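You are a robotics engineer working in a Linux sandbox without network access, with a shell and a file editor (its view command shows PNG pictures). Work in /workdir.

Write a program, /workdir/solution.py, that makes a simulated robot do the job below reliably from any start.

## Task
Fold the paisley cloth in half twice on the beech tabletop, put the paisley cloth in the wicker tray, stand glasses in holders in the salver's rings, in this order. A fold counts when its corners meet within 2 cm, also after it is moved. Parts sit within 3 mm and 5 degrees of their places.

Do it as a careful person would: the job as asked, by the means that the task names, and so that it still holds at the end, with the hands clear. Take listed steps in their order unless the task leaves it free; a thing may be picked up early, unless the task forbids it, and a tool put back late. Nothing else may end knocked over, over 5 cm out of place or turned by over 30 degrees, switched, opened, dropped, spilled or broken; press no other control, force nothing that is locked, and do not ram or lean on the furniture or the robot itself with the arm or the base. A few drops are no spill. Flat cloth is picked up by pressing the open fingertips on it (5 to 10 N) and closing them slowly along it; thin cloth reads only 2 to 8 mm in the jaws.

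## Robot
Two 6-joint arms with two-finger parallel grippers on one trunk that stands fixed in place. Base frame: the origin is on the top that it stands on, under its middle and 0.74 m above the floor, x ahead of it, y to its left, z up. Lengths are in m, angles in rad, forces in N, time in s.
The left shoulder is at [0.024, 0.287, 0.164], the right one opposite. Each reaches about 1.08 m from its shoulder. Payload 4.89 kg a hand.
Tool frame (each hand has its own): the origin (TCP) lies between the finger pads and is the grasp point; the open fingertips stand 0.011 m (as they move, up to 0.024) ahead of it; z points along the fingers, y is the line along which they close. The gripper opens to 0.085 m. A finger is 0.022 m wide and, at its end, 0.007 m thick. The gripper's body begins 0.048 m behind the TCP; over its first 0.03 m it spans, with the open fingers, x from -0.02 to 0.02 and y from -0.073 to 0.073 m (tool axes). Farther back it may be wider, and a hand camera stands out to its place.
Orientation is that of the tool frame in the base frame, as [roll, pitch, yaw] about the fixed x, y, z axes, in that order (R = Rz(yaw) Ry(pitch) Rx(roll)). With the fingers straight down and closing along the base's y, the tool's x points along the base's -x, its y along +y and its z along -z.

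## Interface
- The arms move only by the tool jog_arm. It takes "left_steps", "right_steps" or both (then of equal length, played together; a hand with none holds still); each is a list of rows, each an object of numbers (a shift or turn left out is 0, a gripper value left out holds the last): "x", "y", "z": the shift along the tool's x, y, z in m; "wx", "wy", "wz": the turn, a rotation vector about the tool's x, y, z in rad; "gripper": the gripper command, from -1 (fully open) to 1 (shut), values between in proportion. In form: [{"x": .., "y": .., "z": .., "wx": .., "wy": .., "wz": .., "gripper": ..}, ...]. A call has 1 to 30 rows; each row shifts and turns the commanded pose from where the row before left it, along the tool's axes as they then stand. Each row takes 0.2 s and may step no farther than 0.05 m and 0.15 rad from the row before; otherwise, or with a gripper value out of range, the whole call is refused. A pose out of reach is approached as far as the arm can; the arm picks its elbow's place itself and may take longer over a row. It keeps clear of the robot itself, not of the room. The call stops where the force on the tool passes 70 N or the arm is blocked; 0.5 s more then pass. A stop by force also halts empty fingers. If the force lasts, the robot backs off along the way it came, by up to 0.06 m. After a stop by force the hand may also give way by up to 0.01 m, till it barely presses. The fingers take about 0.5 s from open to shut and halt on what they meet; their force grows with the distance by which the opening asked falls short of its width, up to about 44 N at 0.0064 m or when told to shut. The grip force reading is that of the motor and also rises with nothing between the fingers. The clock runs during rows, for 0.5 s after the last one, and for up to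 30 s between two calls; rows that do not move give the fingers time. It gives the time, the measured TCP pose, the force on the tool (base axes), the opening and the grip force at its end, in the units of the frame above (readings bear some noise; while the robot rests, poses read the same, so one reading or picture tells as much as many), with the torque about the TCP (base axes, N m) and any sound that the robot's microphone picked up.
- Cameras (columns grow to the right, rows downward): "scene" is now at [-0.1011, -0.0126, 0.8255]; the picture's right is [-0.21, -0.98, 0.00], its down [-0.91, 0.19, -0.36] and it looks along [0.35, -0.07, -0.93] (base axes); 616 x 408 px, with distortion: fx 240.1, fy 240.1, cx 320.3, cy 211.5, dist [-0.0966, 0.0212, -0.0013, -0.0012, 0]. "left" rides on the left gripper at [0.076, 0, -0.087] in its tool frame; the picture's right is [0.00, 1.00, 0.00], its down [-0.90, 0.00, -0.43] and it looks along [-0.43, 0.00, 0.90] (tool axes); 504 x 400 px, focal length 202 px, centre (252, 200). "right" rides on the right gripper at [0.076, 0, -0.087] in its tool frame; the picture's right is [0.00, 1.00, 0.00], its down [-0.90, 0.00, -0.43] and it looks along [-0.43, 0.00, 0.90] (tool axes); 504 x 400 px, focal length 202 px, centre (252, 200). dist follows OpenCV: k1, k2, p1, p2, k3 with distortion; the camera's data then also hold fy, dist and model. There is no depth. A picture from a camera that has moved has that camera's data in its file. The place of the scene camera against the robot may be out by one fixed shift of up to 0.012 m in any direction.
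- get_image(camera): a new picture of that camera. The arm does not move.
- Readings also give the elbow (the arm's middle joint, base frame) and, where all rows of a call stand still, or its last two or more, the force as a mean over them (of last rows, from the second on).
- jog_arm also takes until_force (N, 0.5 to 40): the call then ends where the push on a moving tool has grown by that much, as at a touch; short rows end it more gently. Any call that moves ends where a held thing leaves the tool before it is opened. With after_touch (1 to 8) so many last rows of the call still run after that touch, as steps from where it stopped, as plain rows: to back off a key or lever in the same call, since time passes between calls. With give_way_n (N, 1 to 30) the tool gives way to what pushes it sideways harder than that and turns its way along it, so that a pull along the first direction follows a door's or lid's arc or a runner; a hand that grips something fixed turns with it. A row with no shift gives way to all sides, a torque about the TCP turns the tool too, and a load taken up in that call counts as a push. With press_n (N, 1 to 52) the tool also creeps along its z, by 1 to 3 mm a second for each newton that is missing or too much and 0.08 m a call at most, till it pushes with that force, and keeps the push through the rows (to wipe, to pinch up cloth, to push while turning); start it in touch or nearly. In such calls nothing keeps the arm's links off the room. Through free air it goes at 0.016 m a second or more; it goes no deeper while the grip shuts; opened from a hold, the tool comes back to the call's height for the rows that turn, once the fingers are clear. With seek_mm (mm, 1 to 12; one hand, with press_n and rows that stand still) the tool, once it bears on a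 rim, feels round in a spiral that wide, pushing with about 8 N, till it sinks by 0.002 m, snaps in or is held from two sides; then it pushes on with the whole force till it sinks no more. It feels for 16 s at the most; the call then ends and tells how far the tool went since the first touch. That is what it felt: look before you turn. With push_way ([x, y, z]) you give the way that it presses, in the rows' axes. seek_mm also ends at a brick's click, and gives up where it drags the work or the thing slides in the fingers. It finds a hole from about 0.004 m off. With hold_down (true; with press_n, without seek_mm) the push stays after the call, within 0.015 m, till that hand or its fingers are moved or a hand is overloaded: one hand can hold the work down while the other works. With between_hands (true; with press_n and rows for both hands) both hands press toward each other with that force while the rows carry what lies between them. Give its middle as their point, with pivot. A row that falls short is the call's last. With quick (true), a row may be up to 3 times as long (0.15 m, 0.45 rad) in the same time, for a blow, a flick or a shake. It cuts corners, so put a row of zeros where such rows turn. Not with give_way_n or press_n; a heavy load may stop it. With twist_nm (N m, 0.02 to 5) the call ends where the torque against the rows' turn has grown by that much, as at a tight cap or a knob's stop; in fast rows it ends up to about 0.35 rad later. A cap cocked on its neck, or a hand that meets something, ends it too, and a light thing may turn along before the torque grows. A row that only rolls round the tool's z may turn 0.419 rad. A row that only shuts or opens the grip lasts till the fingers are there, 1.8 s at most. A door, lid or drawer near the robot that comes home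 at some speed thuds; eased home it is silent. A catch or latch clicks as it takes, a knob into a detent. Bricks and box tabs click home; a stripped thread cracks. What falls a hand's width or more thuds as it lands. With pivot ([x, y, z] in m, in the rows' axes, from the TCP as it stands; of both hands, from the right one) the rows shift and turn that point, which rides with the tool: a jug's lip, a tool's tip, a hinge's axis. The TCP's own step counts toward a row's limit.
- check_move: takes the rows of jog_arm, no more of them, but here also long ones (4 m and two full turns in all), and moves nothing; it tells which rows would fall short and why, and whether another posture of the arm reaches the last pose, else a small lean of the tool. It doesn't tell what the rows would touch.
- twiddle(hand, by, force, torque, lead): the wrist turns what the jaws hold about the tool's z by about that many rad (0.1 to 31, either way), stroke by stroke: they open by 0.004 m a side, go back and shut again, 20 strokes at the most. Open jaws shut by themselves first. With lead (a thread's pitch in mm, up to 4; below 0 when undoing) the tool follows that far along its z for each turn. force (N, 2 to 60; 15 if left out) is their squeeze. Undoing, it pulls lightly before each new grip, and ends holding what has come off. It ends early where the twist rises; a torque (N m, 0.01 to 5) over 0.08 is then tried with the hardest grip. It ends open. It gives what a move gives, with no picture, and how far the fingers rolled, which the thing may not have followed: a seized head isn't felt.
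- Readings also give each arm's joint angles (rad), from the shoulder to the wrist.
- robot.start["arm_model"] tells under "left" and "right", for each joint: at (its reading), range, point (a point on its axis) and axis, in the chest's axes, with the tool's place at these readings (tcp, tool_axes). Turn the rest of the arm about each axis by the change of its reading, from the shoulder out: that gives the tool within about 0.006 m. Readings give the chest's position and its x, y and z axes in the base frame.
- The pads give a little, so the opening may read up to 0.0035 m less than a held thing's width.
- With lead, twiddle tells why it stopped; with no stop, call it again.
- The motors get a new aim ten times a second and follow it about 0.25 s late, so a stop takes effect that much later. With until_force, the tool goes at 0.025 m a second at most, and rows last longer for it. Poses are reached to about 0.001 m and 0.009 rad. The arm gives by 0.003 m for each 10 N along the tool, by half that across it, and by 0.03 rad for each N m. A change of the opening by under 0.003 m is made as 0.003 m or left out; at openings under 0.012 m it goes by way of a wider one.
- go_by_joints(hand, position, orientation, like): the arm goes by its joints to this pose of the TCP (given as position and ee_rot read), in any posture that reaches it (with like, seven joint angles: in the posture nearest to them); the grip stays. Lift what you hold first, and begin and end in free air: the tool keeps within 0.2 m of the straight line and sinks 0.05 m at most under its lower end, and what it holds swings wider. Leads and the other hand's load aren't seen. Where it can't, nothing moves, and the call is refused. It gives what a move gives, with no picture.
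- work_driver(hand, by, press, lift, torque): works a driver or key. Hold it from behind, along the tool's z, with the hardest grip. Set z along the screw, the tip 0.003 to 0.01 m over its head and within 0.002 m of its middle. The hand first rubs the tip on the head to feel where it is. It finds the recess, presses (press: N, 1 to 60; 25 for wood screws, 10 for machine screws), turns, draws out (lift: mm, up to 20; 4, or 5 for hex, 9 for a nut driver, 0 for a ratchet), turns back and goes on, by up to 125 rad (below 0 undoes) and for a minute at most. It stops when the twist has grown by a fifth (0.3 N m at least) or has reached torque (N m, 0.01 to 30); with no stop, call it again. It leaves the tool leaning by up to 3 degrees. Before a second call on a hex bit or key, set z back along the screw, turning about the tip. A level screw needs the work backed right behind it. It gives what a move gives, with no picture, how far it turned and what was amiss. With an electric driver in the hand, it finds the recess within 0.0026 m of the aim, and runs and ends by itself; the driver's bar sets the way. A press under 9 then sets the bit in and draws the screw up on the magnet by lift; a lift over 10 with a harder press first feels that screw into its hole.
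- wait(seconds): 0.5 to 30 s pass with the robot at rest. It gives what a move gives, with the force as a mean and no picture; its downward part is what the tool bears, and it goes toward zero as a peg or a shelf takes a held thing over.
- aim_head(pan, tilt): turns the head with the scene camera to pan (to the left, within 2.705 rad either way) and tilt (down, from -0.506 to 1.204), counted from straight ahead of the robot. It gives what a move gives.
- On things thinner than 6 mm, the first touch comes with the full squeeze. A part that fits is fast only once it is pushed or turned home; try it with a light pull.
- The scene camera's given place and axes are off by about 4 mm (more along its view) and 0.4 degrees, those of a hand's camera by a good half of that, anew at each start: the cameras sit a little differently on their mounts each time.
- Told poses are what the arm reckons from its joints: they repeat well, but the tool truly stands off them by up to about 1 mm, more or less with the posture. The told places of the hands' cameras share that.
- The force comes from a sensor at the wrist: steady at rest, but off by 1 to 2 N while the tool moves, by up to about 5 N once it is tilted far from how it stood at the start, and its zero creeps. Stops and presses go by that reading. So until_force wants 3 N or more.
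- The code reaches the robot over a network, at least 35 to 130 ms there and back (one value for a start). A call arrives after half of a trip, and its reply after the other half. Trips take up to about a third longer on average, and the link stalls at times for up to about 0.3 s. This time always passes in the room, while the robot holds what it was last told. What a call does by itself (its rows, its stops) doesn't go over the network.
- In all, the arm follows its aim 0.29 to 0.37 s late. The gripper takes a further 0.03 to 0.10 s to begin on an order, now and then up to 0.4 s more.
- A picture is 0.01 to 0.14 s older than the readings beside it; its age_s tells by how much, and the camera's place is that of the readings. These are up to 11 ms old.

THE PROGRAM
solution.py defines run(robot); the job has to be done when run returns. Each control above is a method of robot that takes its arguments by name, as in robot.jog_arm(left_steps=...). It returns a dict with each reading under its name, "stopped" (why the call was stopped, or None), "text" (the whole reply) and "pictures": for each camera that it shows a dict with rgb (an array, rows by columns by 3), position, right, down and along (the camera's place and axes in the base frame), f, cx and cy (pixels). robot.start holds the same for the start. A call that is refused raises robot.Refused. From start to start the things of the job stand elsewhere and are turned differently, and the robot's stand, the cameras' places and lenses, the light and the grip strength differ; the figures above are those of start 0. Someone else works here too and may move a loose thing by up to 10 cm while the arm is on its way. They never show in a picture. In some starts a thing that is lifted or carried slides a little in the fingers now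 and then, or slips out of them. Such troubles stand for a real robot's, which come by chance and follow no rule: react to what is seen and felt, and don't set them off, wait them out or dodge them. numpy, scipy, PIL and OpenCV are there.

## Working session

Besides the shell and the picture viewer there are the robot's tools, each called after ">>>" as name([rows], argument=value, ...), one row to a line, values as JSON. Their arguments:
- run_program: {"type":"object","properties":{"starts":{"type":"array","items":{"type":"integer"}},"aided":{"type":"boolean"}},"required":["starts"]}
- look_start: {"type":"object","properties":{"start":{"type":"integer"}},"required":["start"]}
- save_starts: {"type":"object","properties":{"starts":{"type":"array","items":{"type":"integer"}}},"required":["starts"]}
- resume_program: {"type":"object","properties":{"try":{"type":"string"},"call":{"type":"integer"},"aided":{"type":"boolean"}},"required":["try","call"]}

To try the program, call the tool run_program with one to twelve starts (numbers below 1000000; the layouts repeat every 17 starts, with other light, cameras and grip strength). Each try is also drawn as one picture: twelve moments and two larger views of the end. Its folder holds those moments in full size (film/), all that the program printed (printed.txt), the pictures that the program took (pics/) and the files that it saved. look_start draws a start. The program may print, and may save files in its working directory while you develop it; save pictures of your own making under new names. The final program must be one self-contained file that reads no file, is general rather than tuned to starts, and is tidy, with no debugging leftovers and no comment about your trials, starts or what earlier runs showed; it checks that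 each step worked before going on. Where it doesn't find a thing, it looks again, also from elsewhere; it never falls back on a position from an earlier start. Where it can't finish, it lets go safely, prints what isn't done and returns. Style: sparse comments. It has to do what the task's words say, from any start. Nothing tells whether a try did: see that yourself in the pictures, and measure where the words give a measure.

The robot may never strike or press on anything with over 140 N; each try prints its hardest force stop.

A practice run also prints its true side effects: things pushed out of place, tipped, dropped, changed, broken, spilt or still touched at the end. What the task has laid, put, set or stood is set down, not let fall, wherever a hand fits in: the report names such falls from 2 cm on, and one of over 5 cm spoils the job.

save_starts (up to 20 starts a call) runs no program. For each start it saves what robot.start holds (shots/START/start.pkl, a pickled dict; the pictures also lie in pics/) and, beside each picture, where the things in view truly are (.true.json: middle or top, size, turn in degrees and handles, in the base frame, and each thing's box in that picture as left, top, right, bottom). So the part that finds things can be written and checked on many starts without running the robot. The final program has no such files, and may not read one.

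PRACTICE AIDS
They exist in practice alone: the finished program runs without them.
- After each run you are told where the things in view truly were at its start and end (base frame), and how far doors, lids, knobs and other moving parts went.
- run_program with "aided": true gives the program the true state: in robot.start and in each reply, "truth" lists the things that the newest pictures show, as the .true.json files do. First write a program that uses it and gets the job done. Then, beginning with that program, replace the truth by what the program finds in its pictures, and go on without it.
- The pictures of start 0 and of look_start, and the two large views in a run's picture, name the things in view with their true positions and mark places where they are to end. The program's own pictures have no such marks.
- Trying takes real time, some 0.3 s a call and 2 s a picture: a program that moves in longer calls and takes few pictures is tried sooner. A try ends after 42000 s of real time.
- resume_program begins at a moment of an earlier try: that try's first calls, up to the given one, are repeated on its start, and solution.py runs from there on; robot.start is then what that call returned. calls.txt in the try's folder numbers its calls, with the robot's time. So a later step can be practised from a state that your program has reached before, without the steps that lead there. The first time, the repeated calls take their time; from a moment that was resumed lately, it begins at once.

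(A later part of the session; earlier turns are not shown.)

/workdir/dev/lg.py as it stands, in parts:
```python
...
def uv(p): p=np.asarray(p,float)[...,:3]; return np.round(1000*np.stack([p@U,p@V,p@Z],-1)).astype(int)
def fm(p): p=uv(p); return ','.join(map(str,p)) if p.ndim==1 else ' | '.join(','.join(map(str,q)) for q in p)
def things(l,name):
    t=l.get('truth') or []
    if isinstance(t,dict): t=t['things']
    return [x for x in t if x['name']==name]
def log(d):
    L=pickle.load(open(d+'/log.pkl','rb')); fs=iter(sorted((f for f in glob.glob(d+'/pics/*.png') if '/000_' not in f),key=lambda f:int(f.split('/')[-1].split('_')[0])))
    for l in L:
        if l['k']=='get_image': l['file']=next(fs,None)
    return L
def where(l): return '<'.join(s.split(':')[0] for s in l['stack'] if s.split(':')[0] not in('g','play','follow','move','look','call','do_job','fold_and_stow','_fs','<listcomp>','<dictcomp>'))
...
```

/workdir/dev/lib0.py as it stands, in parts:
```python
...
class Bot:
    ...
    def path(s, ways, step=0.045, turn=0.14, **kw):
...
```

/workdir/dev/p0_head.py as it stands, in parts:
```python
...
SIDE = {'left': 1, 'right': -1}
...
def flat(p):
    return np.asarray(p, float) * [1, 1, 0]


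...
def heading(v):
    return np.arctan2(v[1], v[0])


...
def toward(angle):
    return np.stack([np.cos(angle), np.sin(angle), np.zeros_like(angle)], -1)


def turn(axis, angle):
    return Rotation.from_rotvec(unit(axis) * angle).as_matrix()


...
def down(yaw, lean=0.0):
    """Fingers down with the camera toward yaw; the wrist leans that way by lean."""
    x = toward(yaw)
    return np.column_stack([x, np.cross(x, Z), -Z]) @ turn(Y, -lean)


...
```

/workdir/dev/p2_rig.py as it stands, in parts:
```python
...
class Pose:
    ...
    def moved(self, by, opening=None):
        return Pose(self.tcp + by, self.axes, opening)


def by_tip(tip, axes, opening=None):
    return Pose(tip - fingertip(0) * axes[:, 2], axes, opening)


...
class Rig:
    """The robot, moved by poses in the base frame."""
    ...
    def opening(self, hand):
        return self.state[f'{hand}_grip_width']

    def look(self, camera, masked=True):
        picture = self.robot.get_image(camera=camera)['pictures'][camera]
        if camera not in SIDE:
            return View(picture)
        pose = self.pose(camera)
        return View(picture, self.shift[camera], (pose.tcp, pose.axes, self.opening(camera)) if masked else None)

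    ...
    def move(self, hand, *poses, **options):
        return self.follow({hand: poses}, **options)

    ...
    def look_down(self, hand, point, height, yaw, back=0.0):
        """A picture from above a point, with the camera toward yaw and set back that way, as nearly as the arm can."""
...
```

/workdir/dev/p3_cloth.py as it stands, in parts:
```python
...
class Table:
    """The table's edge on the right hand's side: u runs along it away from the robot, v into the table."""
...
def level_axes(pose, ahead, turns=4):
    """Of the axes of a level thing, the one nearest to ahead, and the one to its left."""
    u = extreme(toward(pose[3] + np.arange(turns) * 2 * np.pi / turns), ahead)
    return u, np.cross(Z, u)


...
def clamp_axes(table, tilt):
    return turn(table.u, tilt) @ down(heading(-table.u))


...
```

View /workdir/dev/m.png

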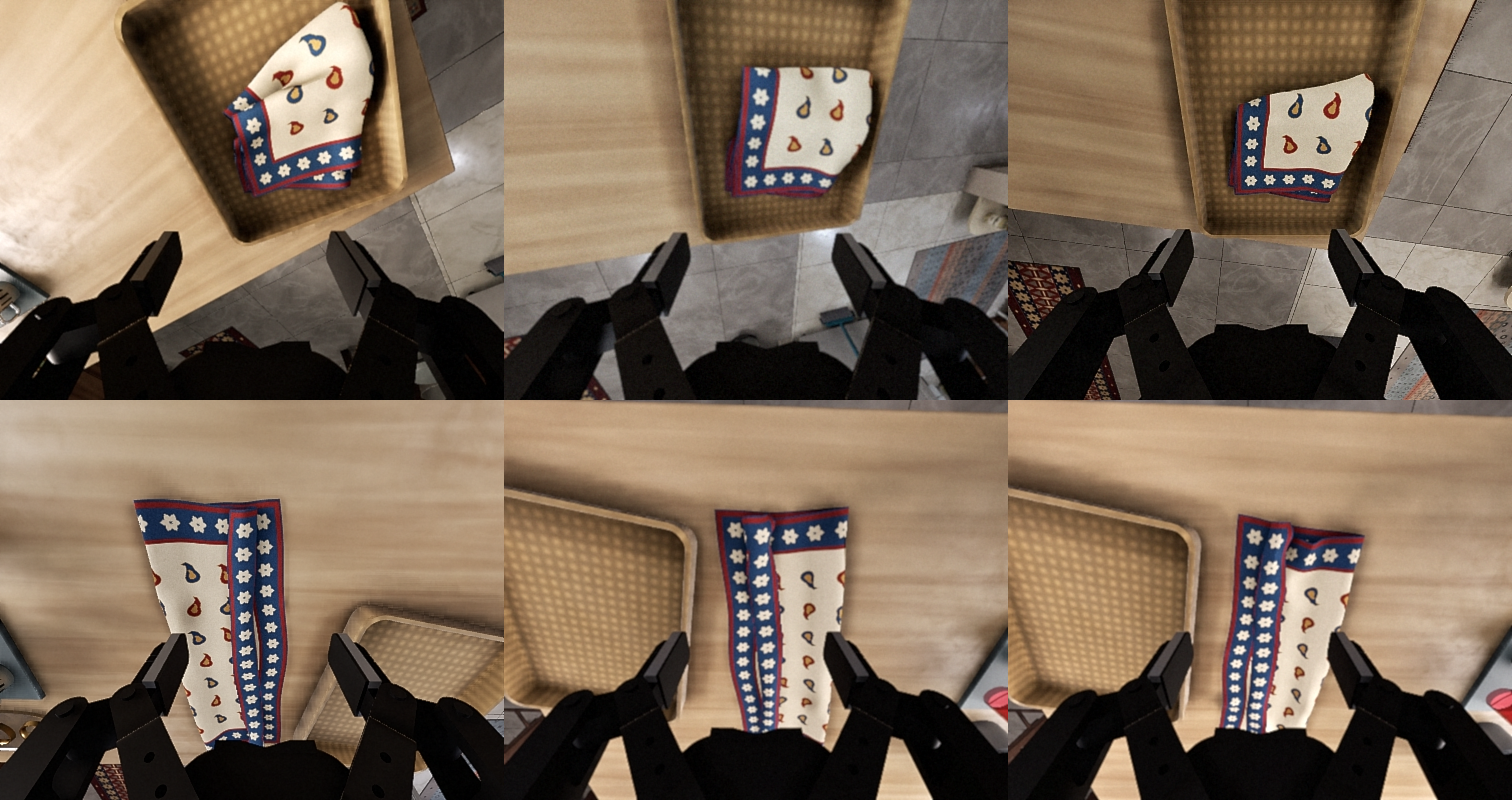

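```bash
cd /workdir; ls -la --time-style=full-iso runs/016_start{4,14,7,3}/calls.txt runs/015_start3/calls.txt solution.py | cut -c30-; python3 - <<'E'
import sys; sys.path.insert(0,'/workdir/dev')
from lg import *
for d,a in ((3,122),(14,151),(16,167)):
    for l in log(f'runs/016_start{d}'):
        if l.get('n',0)>=a and l['k']=='jog_arm':
            t=things(l,'paisley cloth')
            if t: print(d,l['n'],l['time'],fm(l['right_position']),fm(t[0]['centre']),{k:v for k,v in t[0].items() if k not in('name','centre','own_corners','box')})
E
ls runs/016_start{3,14,16}/film
```

```text
9 1970-01-01 00:00:00.000000000 +0000 runs/015_start3/calls.txt
0 1970-01-01 00:00:00.000000000 +0000 runs/016_start14/calls.txt
8 1970-01-01 00:00:00.000000000 +0000 runs/016_start3/calls.txt
0 1970-01-01 00:00:00.000000000 +0000 runs/016_start4/calls.txt
7 1970-01-01 00:00:00.000000000 +0000 runs/016_start7/calls.txt
7 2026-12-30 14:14:32.137811680 +0000 solution.py
3 124 230.2 383,-453,7 339,-394,5 {'corners': [[0.638, -0.021, -0.004], [0.537, 0.089, 0.001], [0.404, -0.055, 0.003], [0.502, -0.165, 0.01]], 'top_z': 0.032, 'lies_open': 0.27}
3 125 234.0 382,-465,23 339,-402,7 {'corners': [[0.64, -0.031, 0.013], [0.548, 0.082, 0.001], [0.41, -0.058, 0.003], [0.506, -0.17, 0.01]], 'top_z': 0.031, 'lies_open': 0.26}
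3 126 239.1 577,-258,248 602,-247,168 {'corners': [[0.655, 0.301, 0.132], [0.586, 0.326, 0.096], [0.517, 0.204, 0.16], [0.618, 0.18, 0.246]], 'top_z': 0.254, 'lies_open': 0.13}
3 128 242.7 742,-294,206 773,-285,127 {'corners': [[0.803, 0.397, 0.096], [0.735, 0.422, 0.059], [0.673, 0.291, 0.112], [0.761, 0.271, 0.203]], 'top_z': 0.212, 'lies_open': 0.13}
3 129 245.8 630,-270,38 697,-264,17 {'corners': [[0.693, 0.416, 0.02], [0.597, 0.306, 0.02], [0.635, 0.214, 0.019], [0.77, 0.246, 0.006]], 'top_z': 0.048, 'lies_open': 0.2}
3 130 248.6 591,-261,138 698,-265,16 {'corners': [[0.693, 0.418, 0.017], [0.596, 0.306, 0.02], [0.635, 0.207, 0.006], [0.773, 0.245, 0.006]], 'top_z': 0.044, 'lies_open': 0.22}
3 134 251.7 628,-278,182 698,-265,16 {'corners': [[0.693, 0.418, 0.017], [0.596, 0.306, 0.02], [0.635, 0.207, 0.006], [0.773, 0.245, 0.006]], 'top_z': 0.044, 'lies_open': 0.22}
14 153 194.9 388,-454,7 344,-396,6 {'corners': [[0.642, -0.014, 0.0], [0.541, 0.091, 0.001], [0.415, -0.047, 0.016], [0.505, -0.163, 0.011]], 'top_z': 0.045, 'lies_open': 0.27}
14 154 197.6 388,-471,12 346,-409,6 {'corners': [[0.65, -0.027, 0.006], [0.556, 0.081, 0.001], [0.426, -0.052, 0.016], [0.514, -0.171, 0.007]], 'top_z': 0.045, 'lies_open': 0.27}
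14 155 202.8 591,-318,251 608,-301,176 {'corners': [[0.675, 0.279, 0.131], [0.618, 0.298, 0.109], [0.574, 0.162, 0.164], [0.677, 0.15, 0.252]], 'top_z': 0.258, 'lies_open': 0.11}
14 157 206.1 761,-325,204 781,-309,131 {'corners': [[0.805, 0.397, 0.089], [0.748, 0.416, 0.065], [0.705, 0.278, 0.113], [0.801, 0.264, 0.204]], 'top_z': 0.212, 'lies_open': 0.12}
14 158 209.2 646,-322,41 705,-302,22 {'corners': [[0.728, 0.393, 0.023], [0.619, 0.294, 0.021], [0.701, 0.185, 0.037], [0.811, 0.268, 0.006]], 'top_z': 0.066, 'lies_open': 0.19}
14 159 211.9 607,-321,139 707,-301,18 {'corners': [[0.727, 0.398, 0.012], [0.615, 0.3, 0.018], [0.692, 0.179, 0.006], [0.814, 0.267, 0.006]], 'top_z': 0.055, 'lies_open': 0.22}
14 164 214.2 624,-334,177 707,-301,18 {'corners': [[0.727, 0.398, 0.012], [0.615, 0.3, 0.018], [0.692, 0.179, 0.006], [0.814, 0.267, 0.006]], 'top_z': 0.055, 'lies_open': 0.22}
16 169 223.7 303,-453,6 257,-396,5 {'corners': [[0.582, -0.075, 0.003], [0.486, 0.024, 0.017], [0.345, -0.108, 0.028], [0.441, -0.222, 0.011]], 'top_z': 0.028, 'lies_open': 0.27}
16 170 227.6 303,-466,24 260,-405,7 {'corners': [[0.5, 0.017, 0.016], [0.354, -0.108, 0.029], [0.445, -0.226, 0.012], [0.583, -0.079, 0.026]], 'top_z': 0.029, 'lies_open': 0.25}
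16 171 232.3 486,-319,247 503,-300,167 {'corners': [[0.61, 0.209, 0.134], [0.534, 0.198, 0.077], [0.505, 0.073, 0.157], [0.616, 0.095, 0.236]], 'top_z': 0.255, 'lies_open': 0.12}
16 173 235.9 651,-295,205 672,-276,127 {'corners': [[0.709, 0.347, 0.096], [0.63, 0.332, 0.04], [0.624, 0.202, 0.116], [0.708, 0.217, 0.204]], 'top_z': 0.213, 'lies_open': 0.12}
16 174 239.0 542,-313,42 597,-286,20 {'corners': [[0.725, 0.22, 0.006], [0.612, 0.324, 0.014], [0.552, 0.193, 0.012], [0.619, 0.127, 0.024]], 'top_z': 0.058, 'lies_open': 0.17}
16 175 241.8 503,-319,141 596,-284,18 {'corners': [[0.725, 0.22, 0.006], [0.613, 0.326, 0.011], [0.546, 0.192, 0.022], [0.633, 0.115, 0.009]], 'top_z': 0.053, 'lies_open': 0.19}
16 177 244.0 558,-320,183 596,-284,18 {'corners': [[0.725, 0.22, 0.006], [0.613, 0.326, 0.011], [0.546, 0.192, 0.022], [0.633, 0.115, 0.009]], 'top_z': 0.053, 'lies_open': 0.19}
runs/016_start14/film:
00_0s.png
01_17s.png
02_29s.png
03_41s.png
04_64s.png
05_80s.png
06_103s.png
07_117s.png
08_140s.png
09_166s.png
10_185s.png
11_214s.png

runs/016_start16/film:
00_0s.png
01_18s.png
02_31s.png
03_46s.png
04_68s.png
05_91s.png
06_106s.png
07_132s.png
08_156s.png
09_188s.png
10_210s.png
11_244s.png

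runs/016_start3/film:
00_0s.png
01_17s.png
02_30s.png
03_44s.png
04_63s.png
05_85s.png
06_98s.png
07_127s.png
08_160s.png
09_194s.png
10_219s.png
11_252s.png
```

```bash
cd /workdir; cat > dev/r0.py <<'E'

# ---- resume helpers (dev)
np.set_printoptions(suppress=True, precision=3, linewidth=200)
def make_rig(robot):
    rig = Rig.__new__(Rig); rig.robot, rig.state = robot, robot.start
    rig.base = {'left': np.array([.06, .42, 0]), 'right': np.array([.06, -.42, 0])}
    rig.shift = {h: np.zeros(3) for h in SIDE}; rig.shut = {h: rig.opening(h) < .012 for h in SIDE}
    return rig
TABLE = Table(toward(np.pi / 4), toward(3 * np.pi / 4), -.448)
def thing(rig, name):
    t = rig.state['truth']; t = t['things'] if isinstance(t, dict) else t
    return next((x for x in t if x['name'] == name), None)
def tell(rig, label, origin, a):
    t = thing(rig, 'paisley cloth'); A = np.c_[a, np.cross(Z, a), Z]
    f = lambda P: ' | '.join(','.join('%d' % x for x in np.round(1000 * (np.array(p) - flat(origin)) @ A)) for p in P)
    c = np.array(t['own_corners']); d = np.linalg.norm(c[:, None] - c, axis=-1).max()
    print(label, 'tip', f([rig.pose('right').tip]), 'own', f(c), 'max %.1f' % (1000 * d), 'outline', f(t['corners']), t['top_z'], t['lies_open'])
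E
cat > dev/r1.py <<'E'
def run(robot):
    rig = make_rig(robot); table = TABLE; u, v = table.u, table.v
    tray = np.array([0.696, 0.291, 0, np.radians(44)]); a, b = level_axes(tray, u); pose = rig.pose('right')
    def over(x, y, z, lean): return by_tip(tray[:3] + (x * a + y * b + z * Z) / 1000, turn(b, -np.radians(lean)) @ down(heading(b)))
    rig.move('right', by_tip(pose.tip + 0.06 * Z, clamp_axes(table, np.radians(50))),
             by_tip(pose.tip + 0.2 * Z + 0.08 * v, clamp_axes(table, np.radians(42))), over(-85, 0, 210, 45), step=0.03)
    V = {'V1': [(70, 55, 185, 50), (70, 55, 135, 50), (10, 0, 75, 40), (-50, -55, 20, 28)],
         'V2': [(45, 70, 185, 50), (45, 70, 135, 50), (30, -10, 80, 45), (-50, -55, 20, 28)],
         'V3': [(60, 130, 185, 55), (60, 130, 150, 55), (30, 40, 90, 45), (-50, -55, 20, 28)],
         'V4': [(70, 55, 185, 60), (70, 55, 125, 60), (30, 20, 60, 45), (0, -10, 25, 30), (-50, -55, 20, 28)]}
    for name, way in V.items():
        try:
            rig.move('right', over(*way[0]), step=0.03)
            rig.move('right', over(*way[1]), step=0.02); tell(rig, name + ' touch', tray[:3], a)
            rig.move('right', *[over(*w) for w in way[2:]], step=0.02); tell(rig, name + ' laid ', tray[:3], a)
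            rig.look('right'); rig.look('scene')
            if name != 'V4': rig.move('right', over(-10, -10, 100, 40), over(0, 20, 190, 45), step=0.03)
        except Trouble as e: print(name, e, rig.pose('right').tip)
    pose = rig.pose('right')
    rig.move('right', pose.moved(0, 0.022), pose.moved(0.006 * Z - 0.02 * a), pose.moved(0.05 * Z - 0.035 * a), pose.moved(0.1 * Z - 0.035 * a), step=0.02)
    tell(rig, 'free', tray[:3], a)
    rig.look_down('right', tray[:3] - 0.03 * a, 0.27, heading(b), 0.03)
E
cat dev/p0_head.py dev/p1_see.py dev/p2_rig.py dev/p3_cloth.py dev/r0.py dev/r1.py > solution.py; python3 -c "import solution"; sed -n 152,157p runs/016_start14/calls.txt
```

```text
152 191.0 s check_move
153 194.9 s jog_arm
154 197.6 s jog_arm
155 202.8 s jog_arm
156 202.9 s get_image
157 206.1 s jog_arm
```

>>> resume_program(try="016_start14", call=154, aided=true)

```text
start 14: the program ran to its end; ended at 238 s after 31 calls; force stops 0; side effects: none; picture: runs/017_start14/film.png
truly, at the start (base frame, m): paisley cloth middle [0.411, 0.138, 0.001], its own corners [[0.419, -0.121, 0.001], [0.653, 0.069, 0.001], [0.403, 0.385, 0.001], [0.169, 0.195, 0.001]], 100% lying open; beech tabletop top [0.212, 0.141, 0.0], turned -45.0 degrees; bread tray top [0.696, 0.291, 0.005], turned 44.0 degrees; tea salver middle [0.291, -0.205, 0.006], turned 42.0 degrees; silver glass holder middle [0.133, -0.168, 0.029], turned 45.0 degrees; ruby glass middle [0.067, -0.103, 0.047], turned 45.0 degrees; silver glass holder middle [0.186, -0.115, 0.029], turned 45.0 degrees; ruby glass middle [0.12, -0.049, 0.047], turned 45.0 degrees; silver glass holder middle [0.239, -0.062, 0.029], turned 45.0 degrees; ruby glass middle [0.173, 0.004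, 0.047], turned 45.0 degrees; wicker tray middle [0.696, 0.291, 0.018], turned 44.0 degrees
truly, at the end (base frame, m): paisley cloth middle [0.693, 0.27, 0.018], its own corners [[0.715, 0.156, 0.012], [0.716, 0.162, 0.017], [0.706, 0.156, 0.009], [0.706, 0.163, 0.012]], 24% lying open; beech tabletop top [0.212, 0.141, 0.0], turned -45.0 degrees; bread tray top [0.696, 0.291, 0.005], turned 44.0 degrees; tea salver middle [0.291, -0.205, 0.006], turned 42.0 degrees; silver glass holder middle [0.133, -0.168, 0.029], turned 45.0 degrees; ruby glass middle [0.067, -0.103, 0.047], turned 45.0 degrees; silver glass holder middle [0.186, -0.115, 0.029], turned 45.0 degrees; ruby glass middle [0.12, -0.049, 0.047], turned 45.0 degrees; silver glass holder middle [0.239, -0.062, 0.029], turned 45.0 degrees; ruby glass middle [0.173, 0.004, 0.047], turned 45.0 degrees; wicker tray middle [0.696, 0.291, 0.018], turned 44.0 degrees
V1 touch tip 71,55,135 own 46,0,151 | 57,2,158 | 36,10,144 | 44,11,150 max 26.0 outline 141,82,42 | 113,157,32 | -9,74,57 | 46,0,151 0.158 0.13
V1 laid  tip -49,-54,22 own -66,-110,45 | -55,-107,47 | -85,-93,36 | -67,-98,46 max 34.7 outline 61,58,51 | -81,69,19 | -85,-93,36 | 54,-83,24 0.051 0.21
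V2 touch tip 45,71,134 own 20,15,149 | 32,19,158 | 11,26,142 | 19,26,151 max 27.5 outline 113,97,37 | 90,173,29 | -39,99,59 | 20,15,149 0.158 0.13
V2 laid  tip -50,-55,22 own -62,-111,47 | -53,-106,51 | -89,-89,37 | -65,-99,48 max 42.5 outline 65,54,51 | -77,76,6 | -89,-89,37 | 25,-94,16 0.051 0.21
V3 touch tip 59,130,150 own 33,75,162 | 45,78,173 | 23,87,151 | 32,86,163 max 32.4 outline 139,165,56 | 114,221,30 | -23,165,72 | 33,75,162 0.173 0.13
V3 laid  tip -49,-56,22 own -62,-111,46 | -53,-108,49 | -85,-94,37 | -63,-100,47 max 37.1 outline 36,-67,31 | 60,77,22 | -92,78,12 | -85,-94,37 0.05 0.21
V4 touch tip 71,55,125 own 45,0,136 | 54,3,147 | 34,13,122 | 44,11,136 max 33.4 outline 150,78,37 | 132,159,28 | 0,91,37 | 45,0,136 0.147 0.15
V4 laid  tip -51,-54,22 own -64,-111,47 | -56,-107,48 | -87,-89,33 | -65,-99,47 max 38.9 outline 67,68,23 | -83,69,22 | -87,-89,33 | 28,-90,26 0.058 0.21
free tip -85,-54,121 own -80,-110,12 | -75,-107,17 | -87,-104,9 | -82,-99,12 max 14.1 outline 67,70,12 | -83,74,21 | -87,-104,9 | 35,-88,16 0.046 0.24
```

```bash
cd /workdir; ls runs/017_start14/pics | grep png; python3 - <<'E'
import cv2,glob,numpy as np
fs=sorted(glob.glob('runs/017_start14/pics/*right.png'))[-5:]
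ims=[cv2.imread(f) for f in fs]
s=cv2.imread(sorted(glob.glob('runs/017_start14/pics/*scene.png'))[-1]); ims.append(cv2.resize(s[40:200,150:350],(504,400)))
cv2.imwrite('dev/m.png',np.vstack([np.hstack(ims[:3]),np.hstack(ims[3:])]))
E
```

```text
186_right.png
187_scene.png
192_right.png
193_scene.png
198_right.png
199_scene.png
204_right.png
205_scene.png
212_right.png
```

View /workdir/dev/m.png

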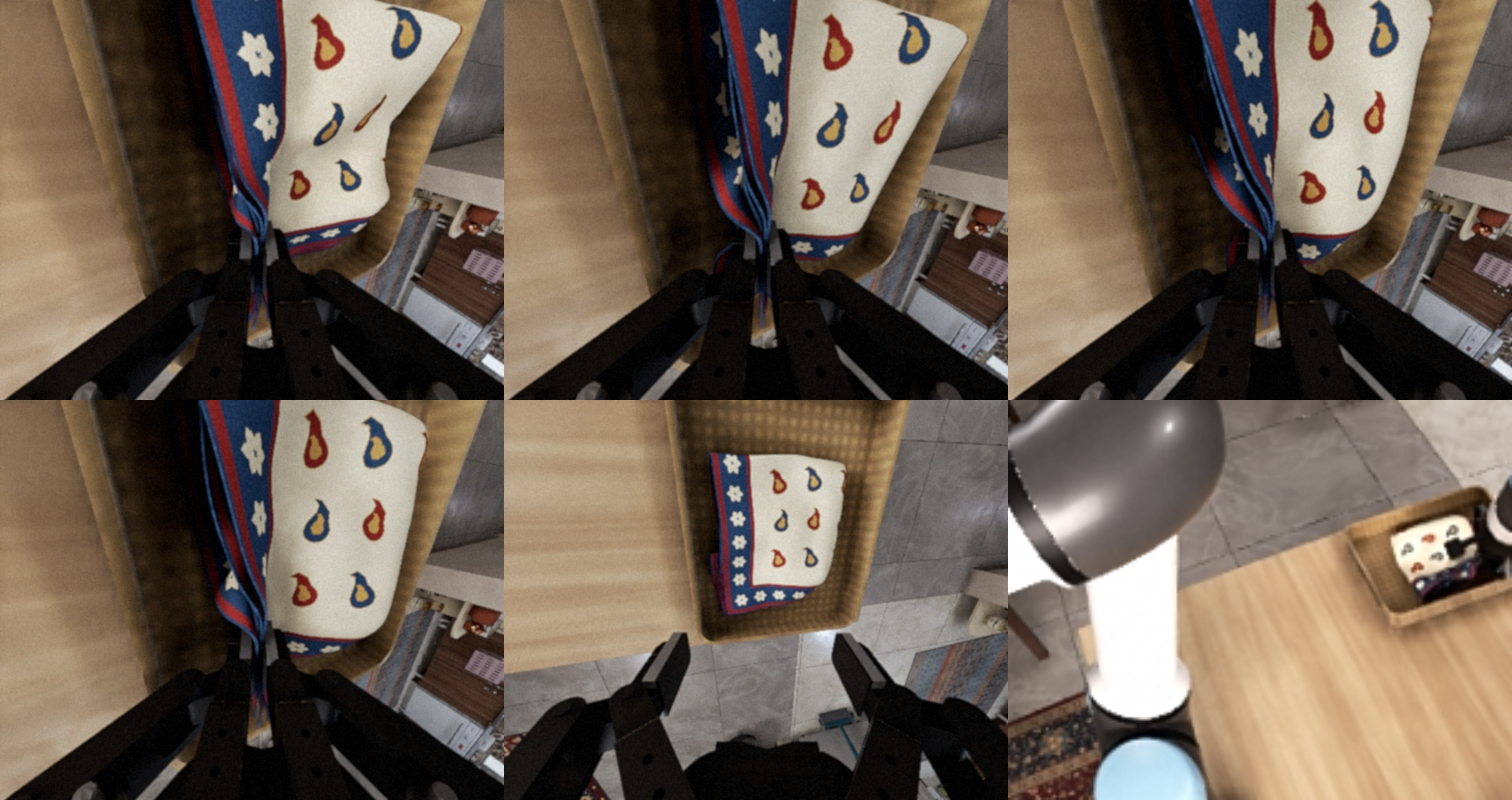

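```bash
cd /workdir; python3 - <<'E'
s=open('dev/r1.py').read()
i=s.index("    V = {"); j=s.index("    for name")
s=s[:i]+"""    V = {'V1': [(75, 20, 180, 55), (75, 20, 110, 55), (20, 10, 50, 42), (-30, -10, 22, 28), (-50, -55, 20, 28)],
         'V2': [(75, 20, 180, 55), (75, 20, 110, 55), (10, -20, 50, 40), (-50, -55, 20, 28)],
         'V3': [(75, 50, 180, 55), (75, 50, 110, 55), (35, -10, 55, 42), (0, -65, 25, 30), (-55, -45, 20, 28)],
         'V4': [(75, 45, 180, 55), (75, 45, 110, 55), (15, 40, 55, 42), (-40, 30, 22, 28), (-50, -55, 20, 28)]}
"""+s[j:]
s=s.replace("; rig.look('scene')","")
open('dev/r1.py','w').write(s)
E
cat dev/p0_head.py dev/p1_see.py dev/p2_rig.py dev/p3_cloth.py dev/r0.py dev/r1.py > solution.py; python3 -c "import solution"
```

```text
(no output)
```

>>> resume_program(try="016_start14", call=154, aided=true)

```text
start 14: the program ran to its end; ended at 238 s after 27 calls; force stops 0; side effects: none; picture: runs/018_start14/film.png
truly, at the start (base frame, m): paisley cloth middle [0.411, 0.138, 0.001], its own corners [[0.419, -0.121, 0.001], [0.653, 0.069, 0.001], [0.403, 0.385, 0.001], [0.169, 0.195, 0.001]], 100% lying open; beech tabletop top [0.212, 0.141, 0.0], turned -45.0 degrees; bread tray top [0.696, 0.291, 0.005], turned 44.0 degrees; tea salver middle [0.291, -0.205, 0.006], turned 42.0 degrees; silver glass holder middle [0.133, -0.168, 0.029], turned 45.0 degrees; ruby glass middle [0.067, -0.103, 0.047], turned 45.0 degrees; silver glass holder middle [0.186, -0.115, 0.029], turned 45.0 degrees; ruby glass middle [0.12, -0.049, 0.047], turned 45.0 degrees; silver glass holder middle [0.239, -0.062, 0.029], turned 45.0 degrees; ruby glass middle [0.173, 0.004, 0.047], turned 45.0 degrees; wicker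 tray middle [0.696, 0.291, 0.018], turned 44.0 degrees
truly, at the end (base frame, m): paisley cloth middle [0.701, 0.269, 0.019], its own corners [[0.716, 0.158, 0.006], [0.724, 0.165, 0.011], [0.703, 0.157, 0.006], [0.703, 0.161, 0.008]], 21% lying open; beech tabletop top [0.212, 0.141, 0.0], turned -45.0 degrees; bread tray top [0.696, 0.291, 0.005], turned 44.0 degrees; tea salver middle [0.291, -0.205, 0.006], turned 42.0 degrees; silver glass holder middle [0.133, -0.168, 0.029], turned 45.0 degrees; ruby glass middle [0.067, -0.103, 0.047], turned 45.0 degrees; silver glass holder middle [0.186, -0.115, 0.029], turned 45.0 degrees; ruby glass middle [0.12, -0.049, 0.047], turned 45.0 degrees; silver glass holder middle [0.239, -0.062, 0.029], turned 45.0 degrees; ruby glass middle [0.173, 0.004, 0.047], turned 45.0 degrees; wicker tray middle [0.696, 0.291, 0.018], turned 44.0 degrees
truly, parts that move: green gift box right front ear turns from 90 (shut) to 0 (open) degrees: -0 at the start, -0 to -0 on the way, -0 at the end; green gift box front wall turns from 90 (shut) to 0 (open) degrees: 0 at the start, 0 to 0 on the way, 0 at the end; green gift box right outer wall turns from 90 (shut) to 0 (open) degrees: -0 at the start, -0 to -0 on the way, -0 at the end; green gift box right wall top turns from 90 (shut) to 0 (open) degrees: 0 at the start, 0 to 0 on the way, 0 at the end; green gift box right inner wall turns from 90 (shut) to 0 (open) degrees: 0 at the start, 0 to 0 on the way, 0 at the end
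V1 touch tip 76,20,110 own 49,-34,123 | 59,-32,131 | 39,-24,114 | 47,-23,123 max 27.4 outline 152,61,47 | 131,123,28 | 9,50,24 | 49,-34,123 0.131 0.13
V1 laid  tip -50,-55,21 own -65,-111,45 | -56,-108,45 | -86,-80,33 | -67,-99,46 max 42.7 outline 54,-82,23 | 37,69,63 | -83,30,21 | -65,-111,45 0.063 0.18
V2 touch tip 75,20,110 own 49,-35,123 | 59,-32,132 | 39,-23,110 | 46,-23,122 max 31.2 outline 141,28,48 | 142,121,14 | 13,62,21 | 49,-35,123 0.132 0.14
V2 laid  tip -50,-55,22 own -66,-110,45 | -57,-108,46 | -86,-88,32 | -66,-99,48 max 38.2 outline 57,62,45 | -79,39,6 | -66,-110,45 | 54,-83,21 0.058 0.19
V3 touch tip 75,50,110 own 49,-4,121 | 60,-2,132 | 37,13,104 | 46,7,121 max 39.2 outline 140,58,48 | 140,148,11 | 13,90,21 | 49,-4,121 0.132 0.14
V3 laid  tip -54,-46,22 own -70,-102,45 | -61,-98,48 | -91,-81,32 | -71,-90,47 max 37.5 outline 70,60,16 | -78,73,9 | -91,-81,32 | 46,-62,13 0.056 0.19
V4 touch tip 75,45,110 own 49,-10,122 | 60,-7,133 | 36,13,102 | 46,3,122 max 43.9 outline 136,40,51 | 141,147,11 | 11,96,22 | 49,-10,122 0.133 0.14
V4 laid  tip -50,-56,21 own -67,-111,43 | -56,-108,46 | -85,-93,35 | -66,-100,47 max 35.0 outline 52,-83,20 | 58,60,28 | -84,38,6 | -85,-93,35 0.057 0.19
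free tip -85,-55,121 own -78,-110,6 | -67,-110,11 | -88,-101,6 | -85,-98,8 max 23.0 outline 62,-87,19 | 58,69,29 | -84,38,6 | -78,-110,6 0.047 0.21
```

```bash
cd /workdir; python3 - <<'E'
import cv2,glob,numpy as np
d=sorted(glob.glob('runs/*_start14'))[-1]
fs=sorted(glob.glob(d+'/pics/*right.png'))[-5:]
ims=[cv2.resize(cv2.imread(f),None,fx=.6,fy=.6) for f in fs]
cv2.imwrite('dev/m.png',np.hstack(ims))
E
```

```text
(no output)
```

View /workdir/dev/m.png

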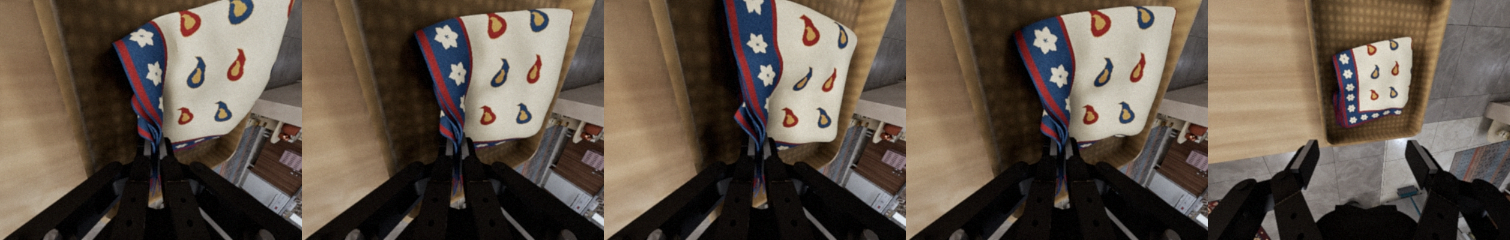

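```bash
cd /workdir; python3 - <<'E'
import sys; sys.path.insert(0,'/workdir/dev')
from lg import *
for d in (1,3,5,6,7,9,13,14,15,16):
    L=log(f'runs/016_start{d}'); st={}; c=None
    for l in L:
        st.update(l)
        if l['k']=='jog_arm' and things(l,'paisley cloth'): c=np.array(things(l,'paisley cloth')[0]['own_corners'])
        if l.get('name')=='pinch_near_corners' and l['k']=='ret': u,v,fl=l['out']; A=np.c_[u,v,Z]; s='flaps R %.0f L %.0f'%(1000*fl['right'],1000*fl['left']); s+=' skew %.1f'%np.degrees(np.arcsin((c[2]-c[1])@u/.4))+' len %.0f %.0f'%(1000*np.linalg.norm(c[2]-c[1]),1000*np.linalg.norm(c[3]-c[0]))
        if l.get('name')=='first_fold' and l['k']=='ret':
            tops,far,_=l['out']; f=lambda p:np.round(1000*p@A)[:2]
            s+=f" far err R {f(far['right']-c[1])} L {f(far['left']-c[2])} top err R {f(tops['right']-c[0])} L {f(tops['left']-c[3])}"
    print(d,s)
E
```

```text
1 flaps R 13 L 14 skew -1.1 len 404 395 far err R [ 7. -0.] L [ 2. -1.] top err R [3. 5.] L [4. 6.]
3 flaps R 13 L 13 skew 0.0 len 403 395 far err R [3. 3.] L [-6. -3.] top err R [3. 3.] L [3. 5.]
5 flaps R 13 L 14 skew -1.5 len 403 392 far err R [ 3. -0.] L [ 0. -4.] top err R [4. 4.] L [4. 3.]
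6 flaps R 13 L 14 skew -0.4 len 403 397 far err R [ 2. -0.] L [-2. -2.] top err R [2. 4.] L [1. 5.]
7 flaps R 13 L 14 skew -0.8 len 403 388 far err R [ 8. -5.] L [-55.  10.] top err R [39. 10.] L [34.  7.]
9 flaps R 13 L 14 skew -0.3 len 404 394 far err R [2. 1.] L [-4. -3.] top err R [4. 5.] L [5. 7.]
13 flaps R 14 L 13 skew -0.6 len 403 389
14 flaps R 12 L 13 skew -0.7 len 404 397 far err R [2. 0.] L [-7. -3.] top err R [4. 3.] L [0. 3.]
15 flaps R 15 L 14 skew 0.1 len 403 395
16 flaps R 12 L 15 skew -1.0 len 403 392 far err R [3. 2.] L [3. 2.] top err R [3. 5.] L [3. 5.]
```

```bash
cd /workdir; python3 dev/a2.py runs/016_start7 80 100 | cut -c1-190; python3 - <<'E'
import sys; sys.path.insert(0,'/workdir/dev')
from lg import *
import cv2
ims=[]
for d in (7,6):
    L=[l for l in log(f'runs/016_start{d}') if l['k']=='get_image' and where(l)=='first_fold']
    ims+=[cv2.resize(cv2.imread(l['file']),None,fx=.75,fy=.75) for l in L]
cv2.imwrite('dev/m.png',np.hstack(ims))
E
```

```text
80 137.4 press<pinch_near_corners 150,-386,1 | 452,-370,1 | 436,33,1 | 134,17,1 w 46.6 46.2 165,-364,22  
   press {'left': np.float64(0.0006399999999999982), 'right': np.float64(0.000839999999999997)}
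81 148.8 grip<pinch 167,-379,1 | 431,-373,1 | 414,30,1 | 151,8,1 w 2.2 3.0 166,-363,25  
82 151.8 carry<first_fold 308,-375,91 | 431,-373,1 | 414,30,1 | 296,13,94 w 2.2 3.0 300,-359,115  
83 151.8 first_fold  w 2.2 3.0 300,-359,115 102_left.png 
84 151.8 first_fold  w 2.2 3.0 300,-359,115 103_right.png 
85 154.1 carry<first_fold 387,-368,12 | 437,-368,1 | 409,30,1 | 375,20,15 w 2.2 3.0 376,-351,34  
86 155.1 unroll<unroll 387,-368,6 | 437,-366,1 | 402,31,1 | 375,20,10 w 2.2 3.0 376,-352,28  
87 156.7 unroll<unroll 389,-368,5 | 438,-366,1 | 402,31,1 | 373,20,10 w 2.2 3.0 378,-352,27  
88 159.1 unroll<unroll 395,-361,6 | 439,-367,1 | 403,30,1 | 375,18,6 w 48.1 48.5 400,-351,34  
89 160.3 lift_off<unroll 387,-365,3 | 438,-368,1 | 402,30,1 | 354,19,6 w 48.1 48.1 401,-351,103  
91 162.6 look_down<first_fold  w 84.7 48.1 401,-351,103  
92 162.6 look_down<first_fold  w 84.7 48.1 401,-351,103 112_left.png 
94 165.3 look_down<first_fold  w 84.7 85.1 395,-295,133  
95 165.3 look_down<first_fold  w 84.7 85.1 395,-295,133 116_right.png 
   top 387,22,0
   top 433,-357,0
96 167.3 travel<press  w 45.9 85.1 394,-295,133  
97 168.5 press<nudge  w 45.9 85.1 394,-295,133  
98 171.1 press<nudge 387,-365,3 | 438,-368,1 | 403,30,1 | 346,17,8 w 46.2 85.1 394,-295,133  
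   press {'left': np.float64(0.0023399999999999983)}
99 178.8 grip<pinch 387,-363,3 | 440,-365,1 | 392,28,1 | 354,11,22 w 7.0 85.1 394,-295,133  
100 180.6 nudge<first_fold 380,-360,3 | 432,-366,1 | 422,32,1 | 374,16,25 w 3.3 85.1 394,-295,133  
```

View /workdir/dev/m.png

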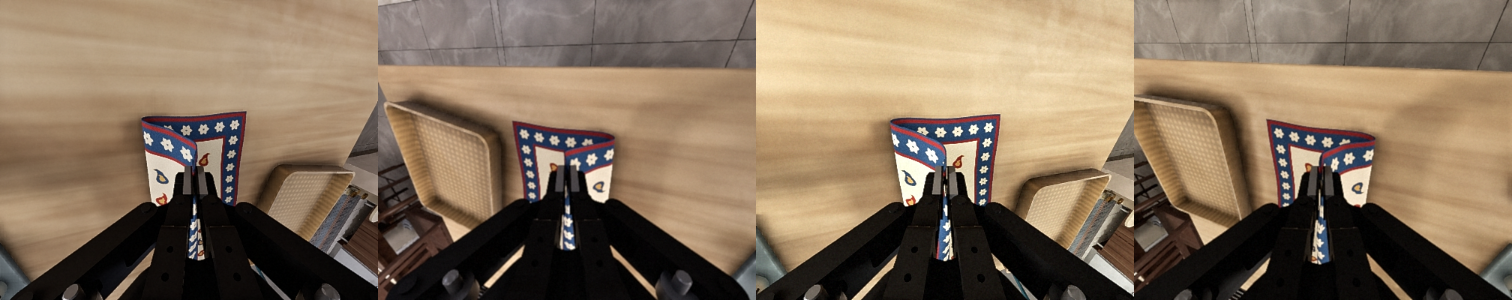

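```bash
cd /workdir; python3 - <<'E'
import sys; sys.path.insert(0,'/workdir/dev')
from lg import *
for run,ds in (('016',(1,3,5,6,7,9,13,14,15,16)),('015',(1,5,6,7,14,16))):
  for d in ds:
    L=log(f'runs/{run}_start{d}'); out=[]; c0=None; F=''
    for l in L:
        if l['k']=='jog_arm' and things(l,'paisley cloth'):
            w=where(l); c=np.array(things(l,'paisley cloth')[0]['own_corners'])
            if w.startswith('grip<pinch<pinch_near'): c0=c; out=[]
            elif 'carry<first' in w or 'unroll' in w: out.append('%d/%d'%(uv(c[1]-c0[1])[0],uv(c[2]-c0[2])[0]))
            if 'carry<first' in w: F+=' %s %s'%(np.round(np.array(l['right_force'])@np.c_[U,V],0),np.round(np.array(l['left_force'])@np.c_[U,V],0))
    print(run,d,' '.join(out),F)
E
```

```text
016 1 0/1 -11/-2 -13/-8 -13/-8 -10/-5 -10/-5  [-0. -1.] [-1. -1.] [-0. -1.] [ 1. -1.]
016 3 -1/1 -6/5 -6/5 -6/5 -6/5 -6/5  [ 0. -0.] [ 0. -0.] [ 1. -0.] [-0.  0.]
016 5 0/0 -6/-4 -9/-7 -9/-7 -6/-4 -6/-4  [-1. -0.] [ 0. -1.] [-0. -1.] [ 0. -1.]
016 6 0/0 -6/1 -7/1 -7/-1 -6/-1 -6/-1  [-1.  1.] [-0. -0.] [-0. -0.] [-1. -0.]
016 7 0/0 6/-4 6/-12 7/-12 8/-11 8/-11  [ 0. -0.] [-1. -0.] [ 0. -0.] [ 0. -0.]
016 9 0/0 -5/3 -6/1 -6/0 -5/1 -5/1  [0. 0.] [1. 0.] [0. 0.] [ 0. -0.]
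016 13 0/0 -1/1 -1/1 -1/1 -1/1 -1/1  [0. 0.] [-0. -2.] [0. 0.] [ 0. -2.]
016 14 0/1 -4/4 -6/4 -6/4 -6/4 -6/4  [-0.  0.] [-1.  0.] [-0. -0.] [-0. -0.]
016 15 0/0 -8/4 -8/4 -8/5 -8/5  [-1.  0.] [-0.  0.] [-0. -0.] [0. 1.]
016 16 0/0 -5/1 -8/-7 -8/-8 -5/-7 -5/-7  [-2. -1.] [-1.  1.] [-2. -1.] [1. 1.]Traceback (most recent call last):
  File "<stdin>", line 10, in <module>
TypeError: 'NoneType' object is not subscriptable
```

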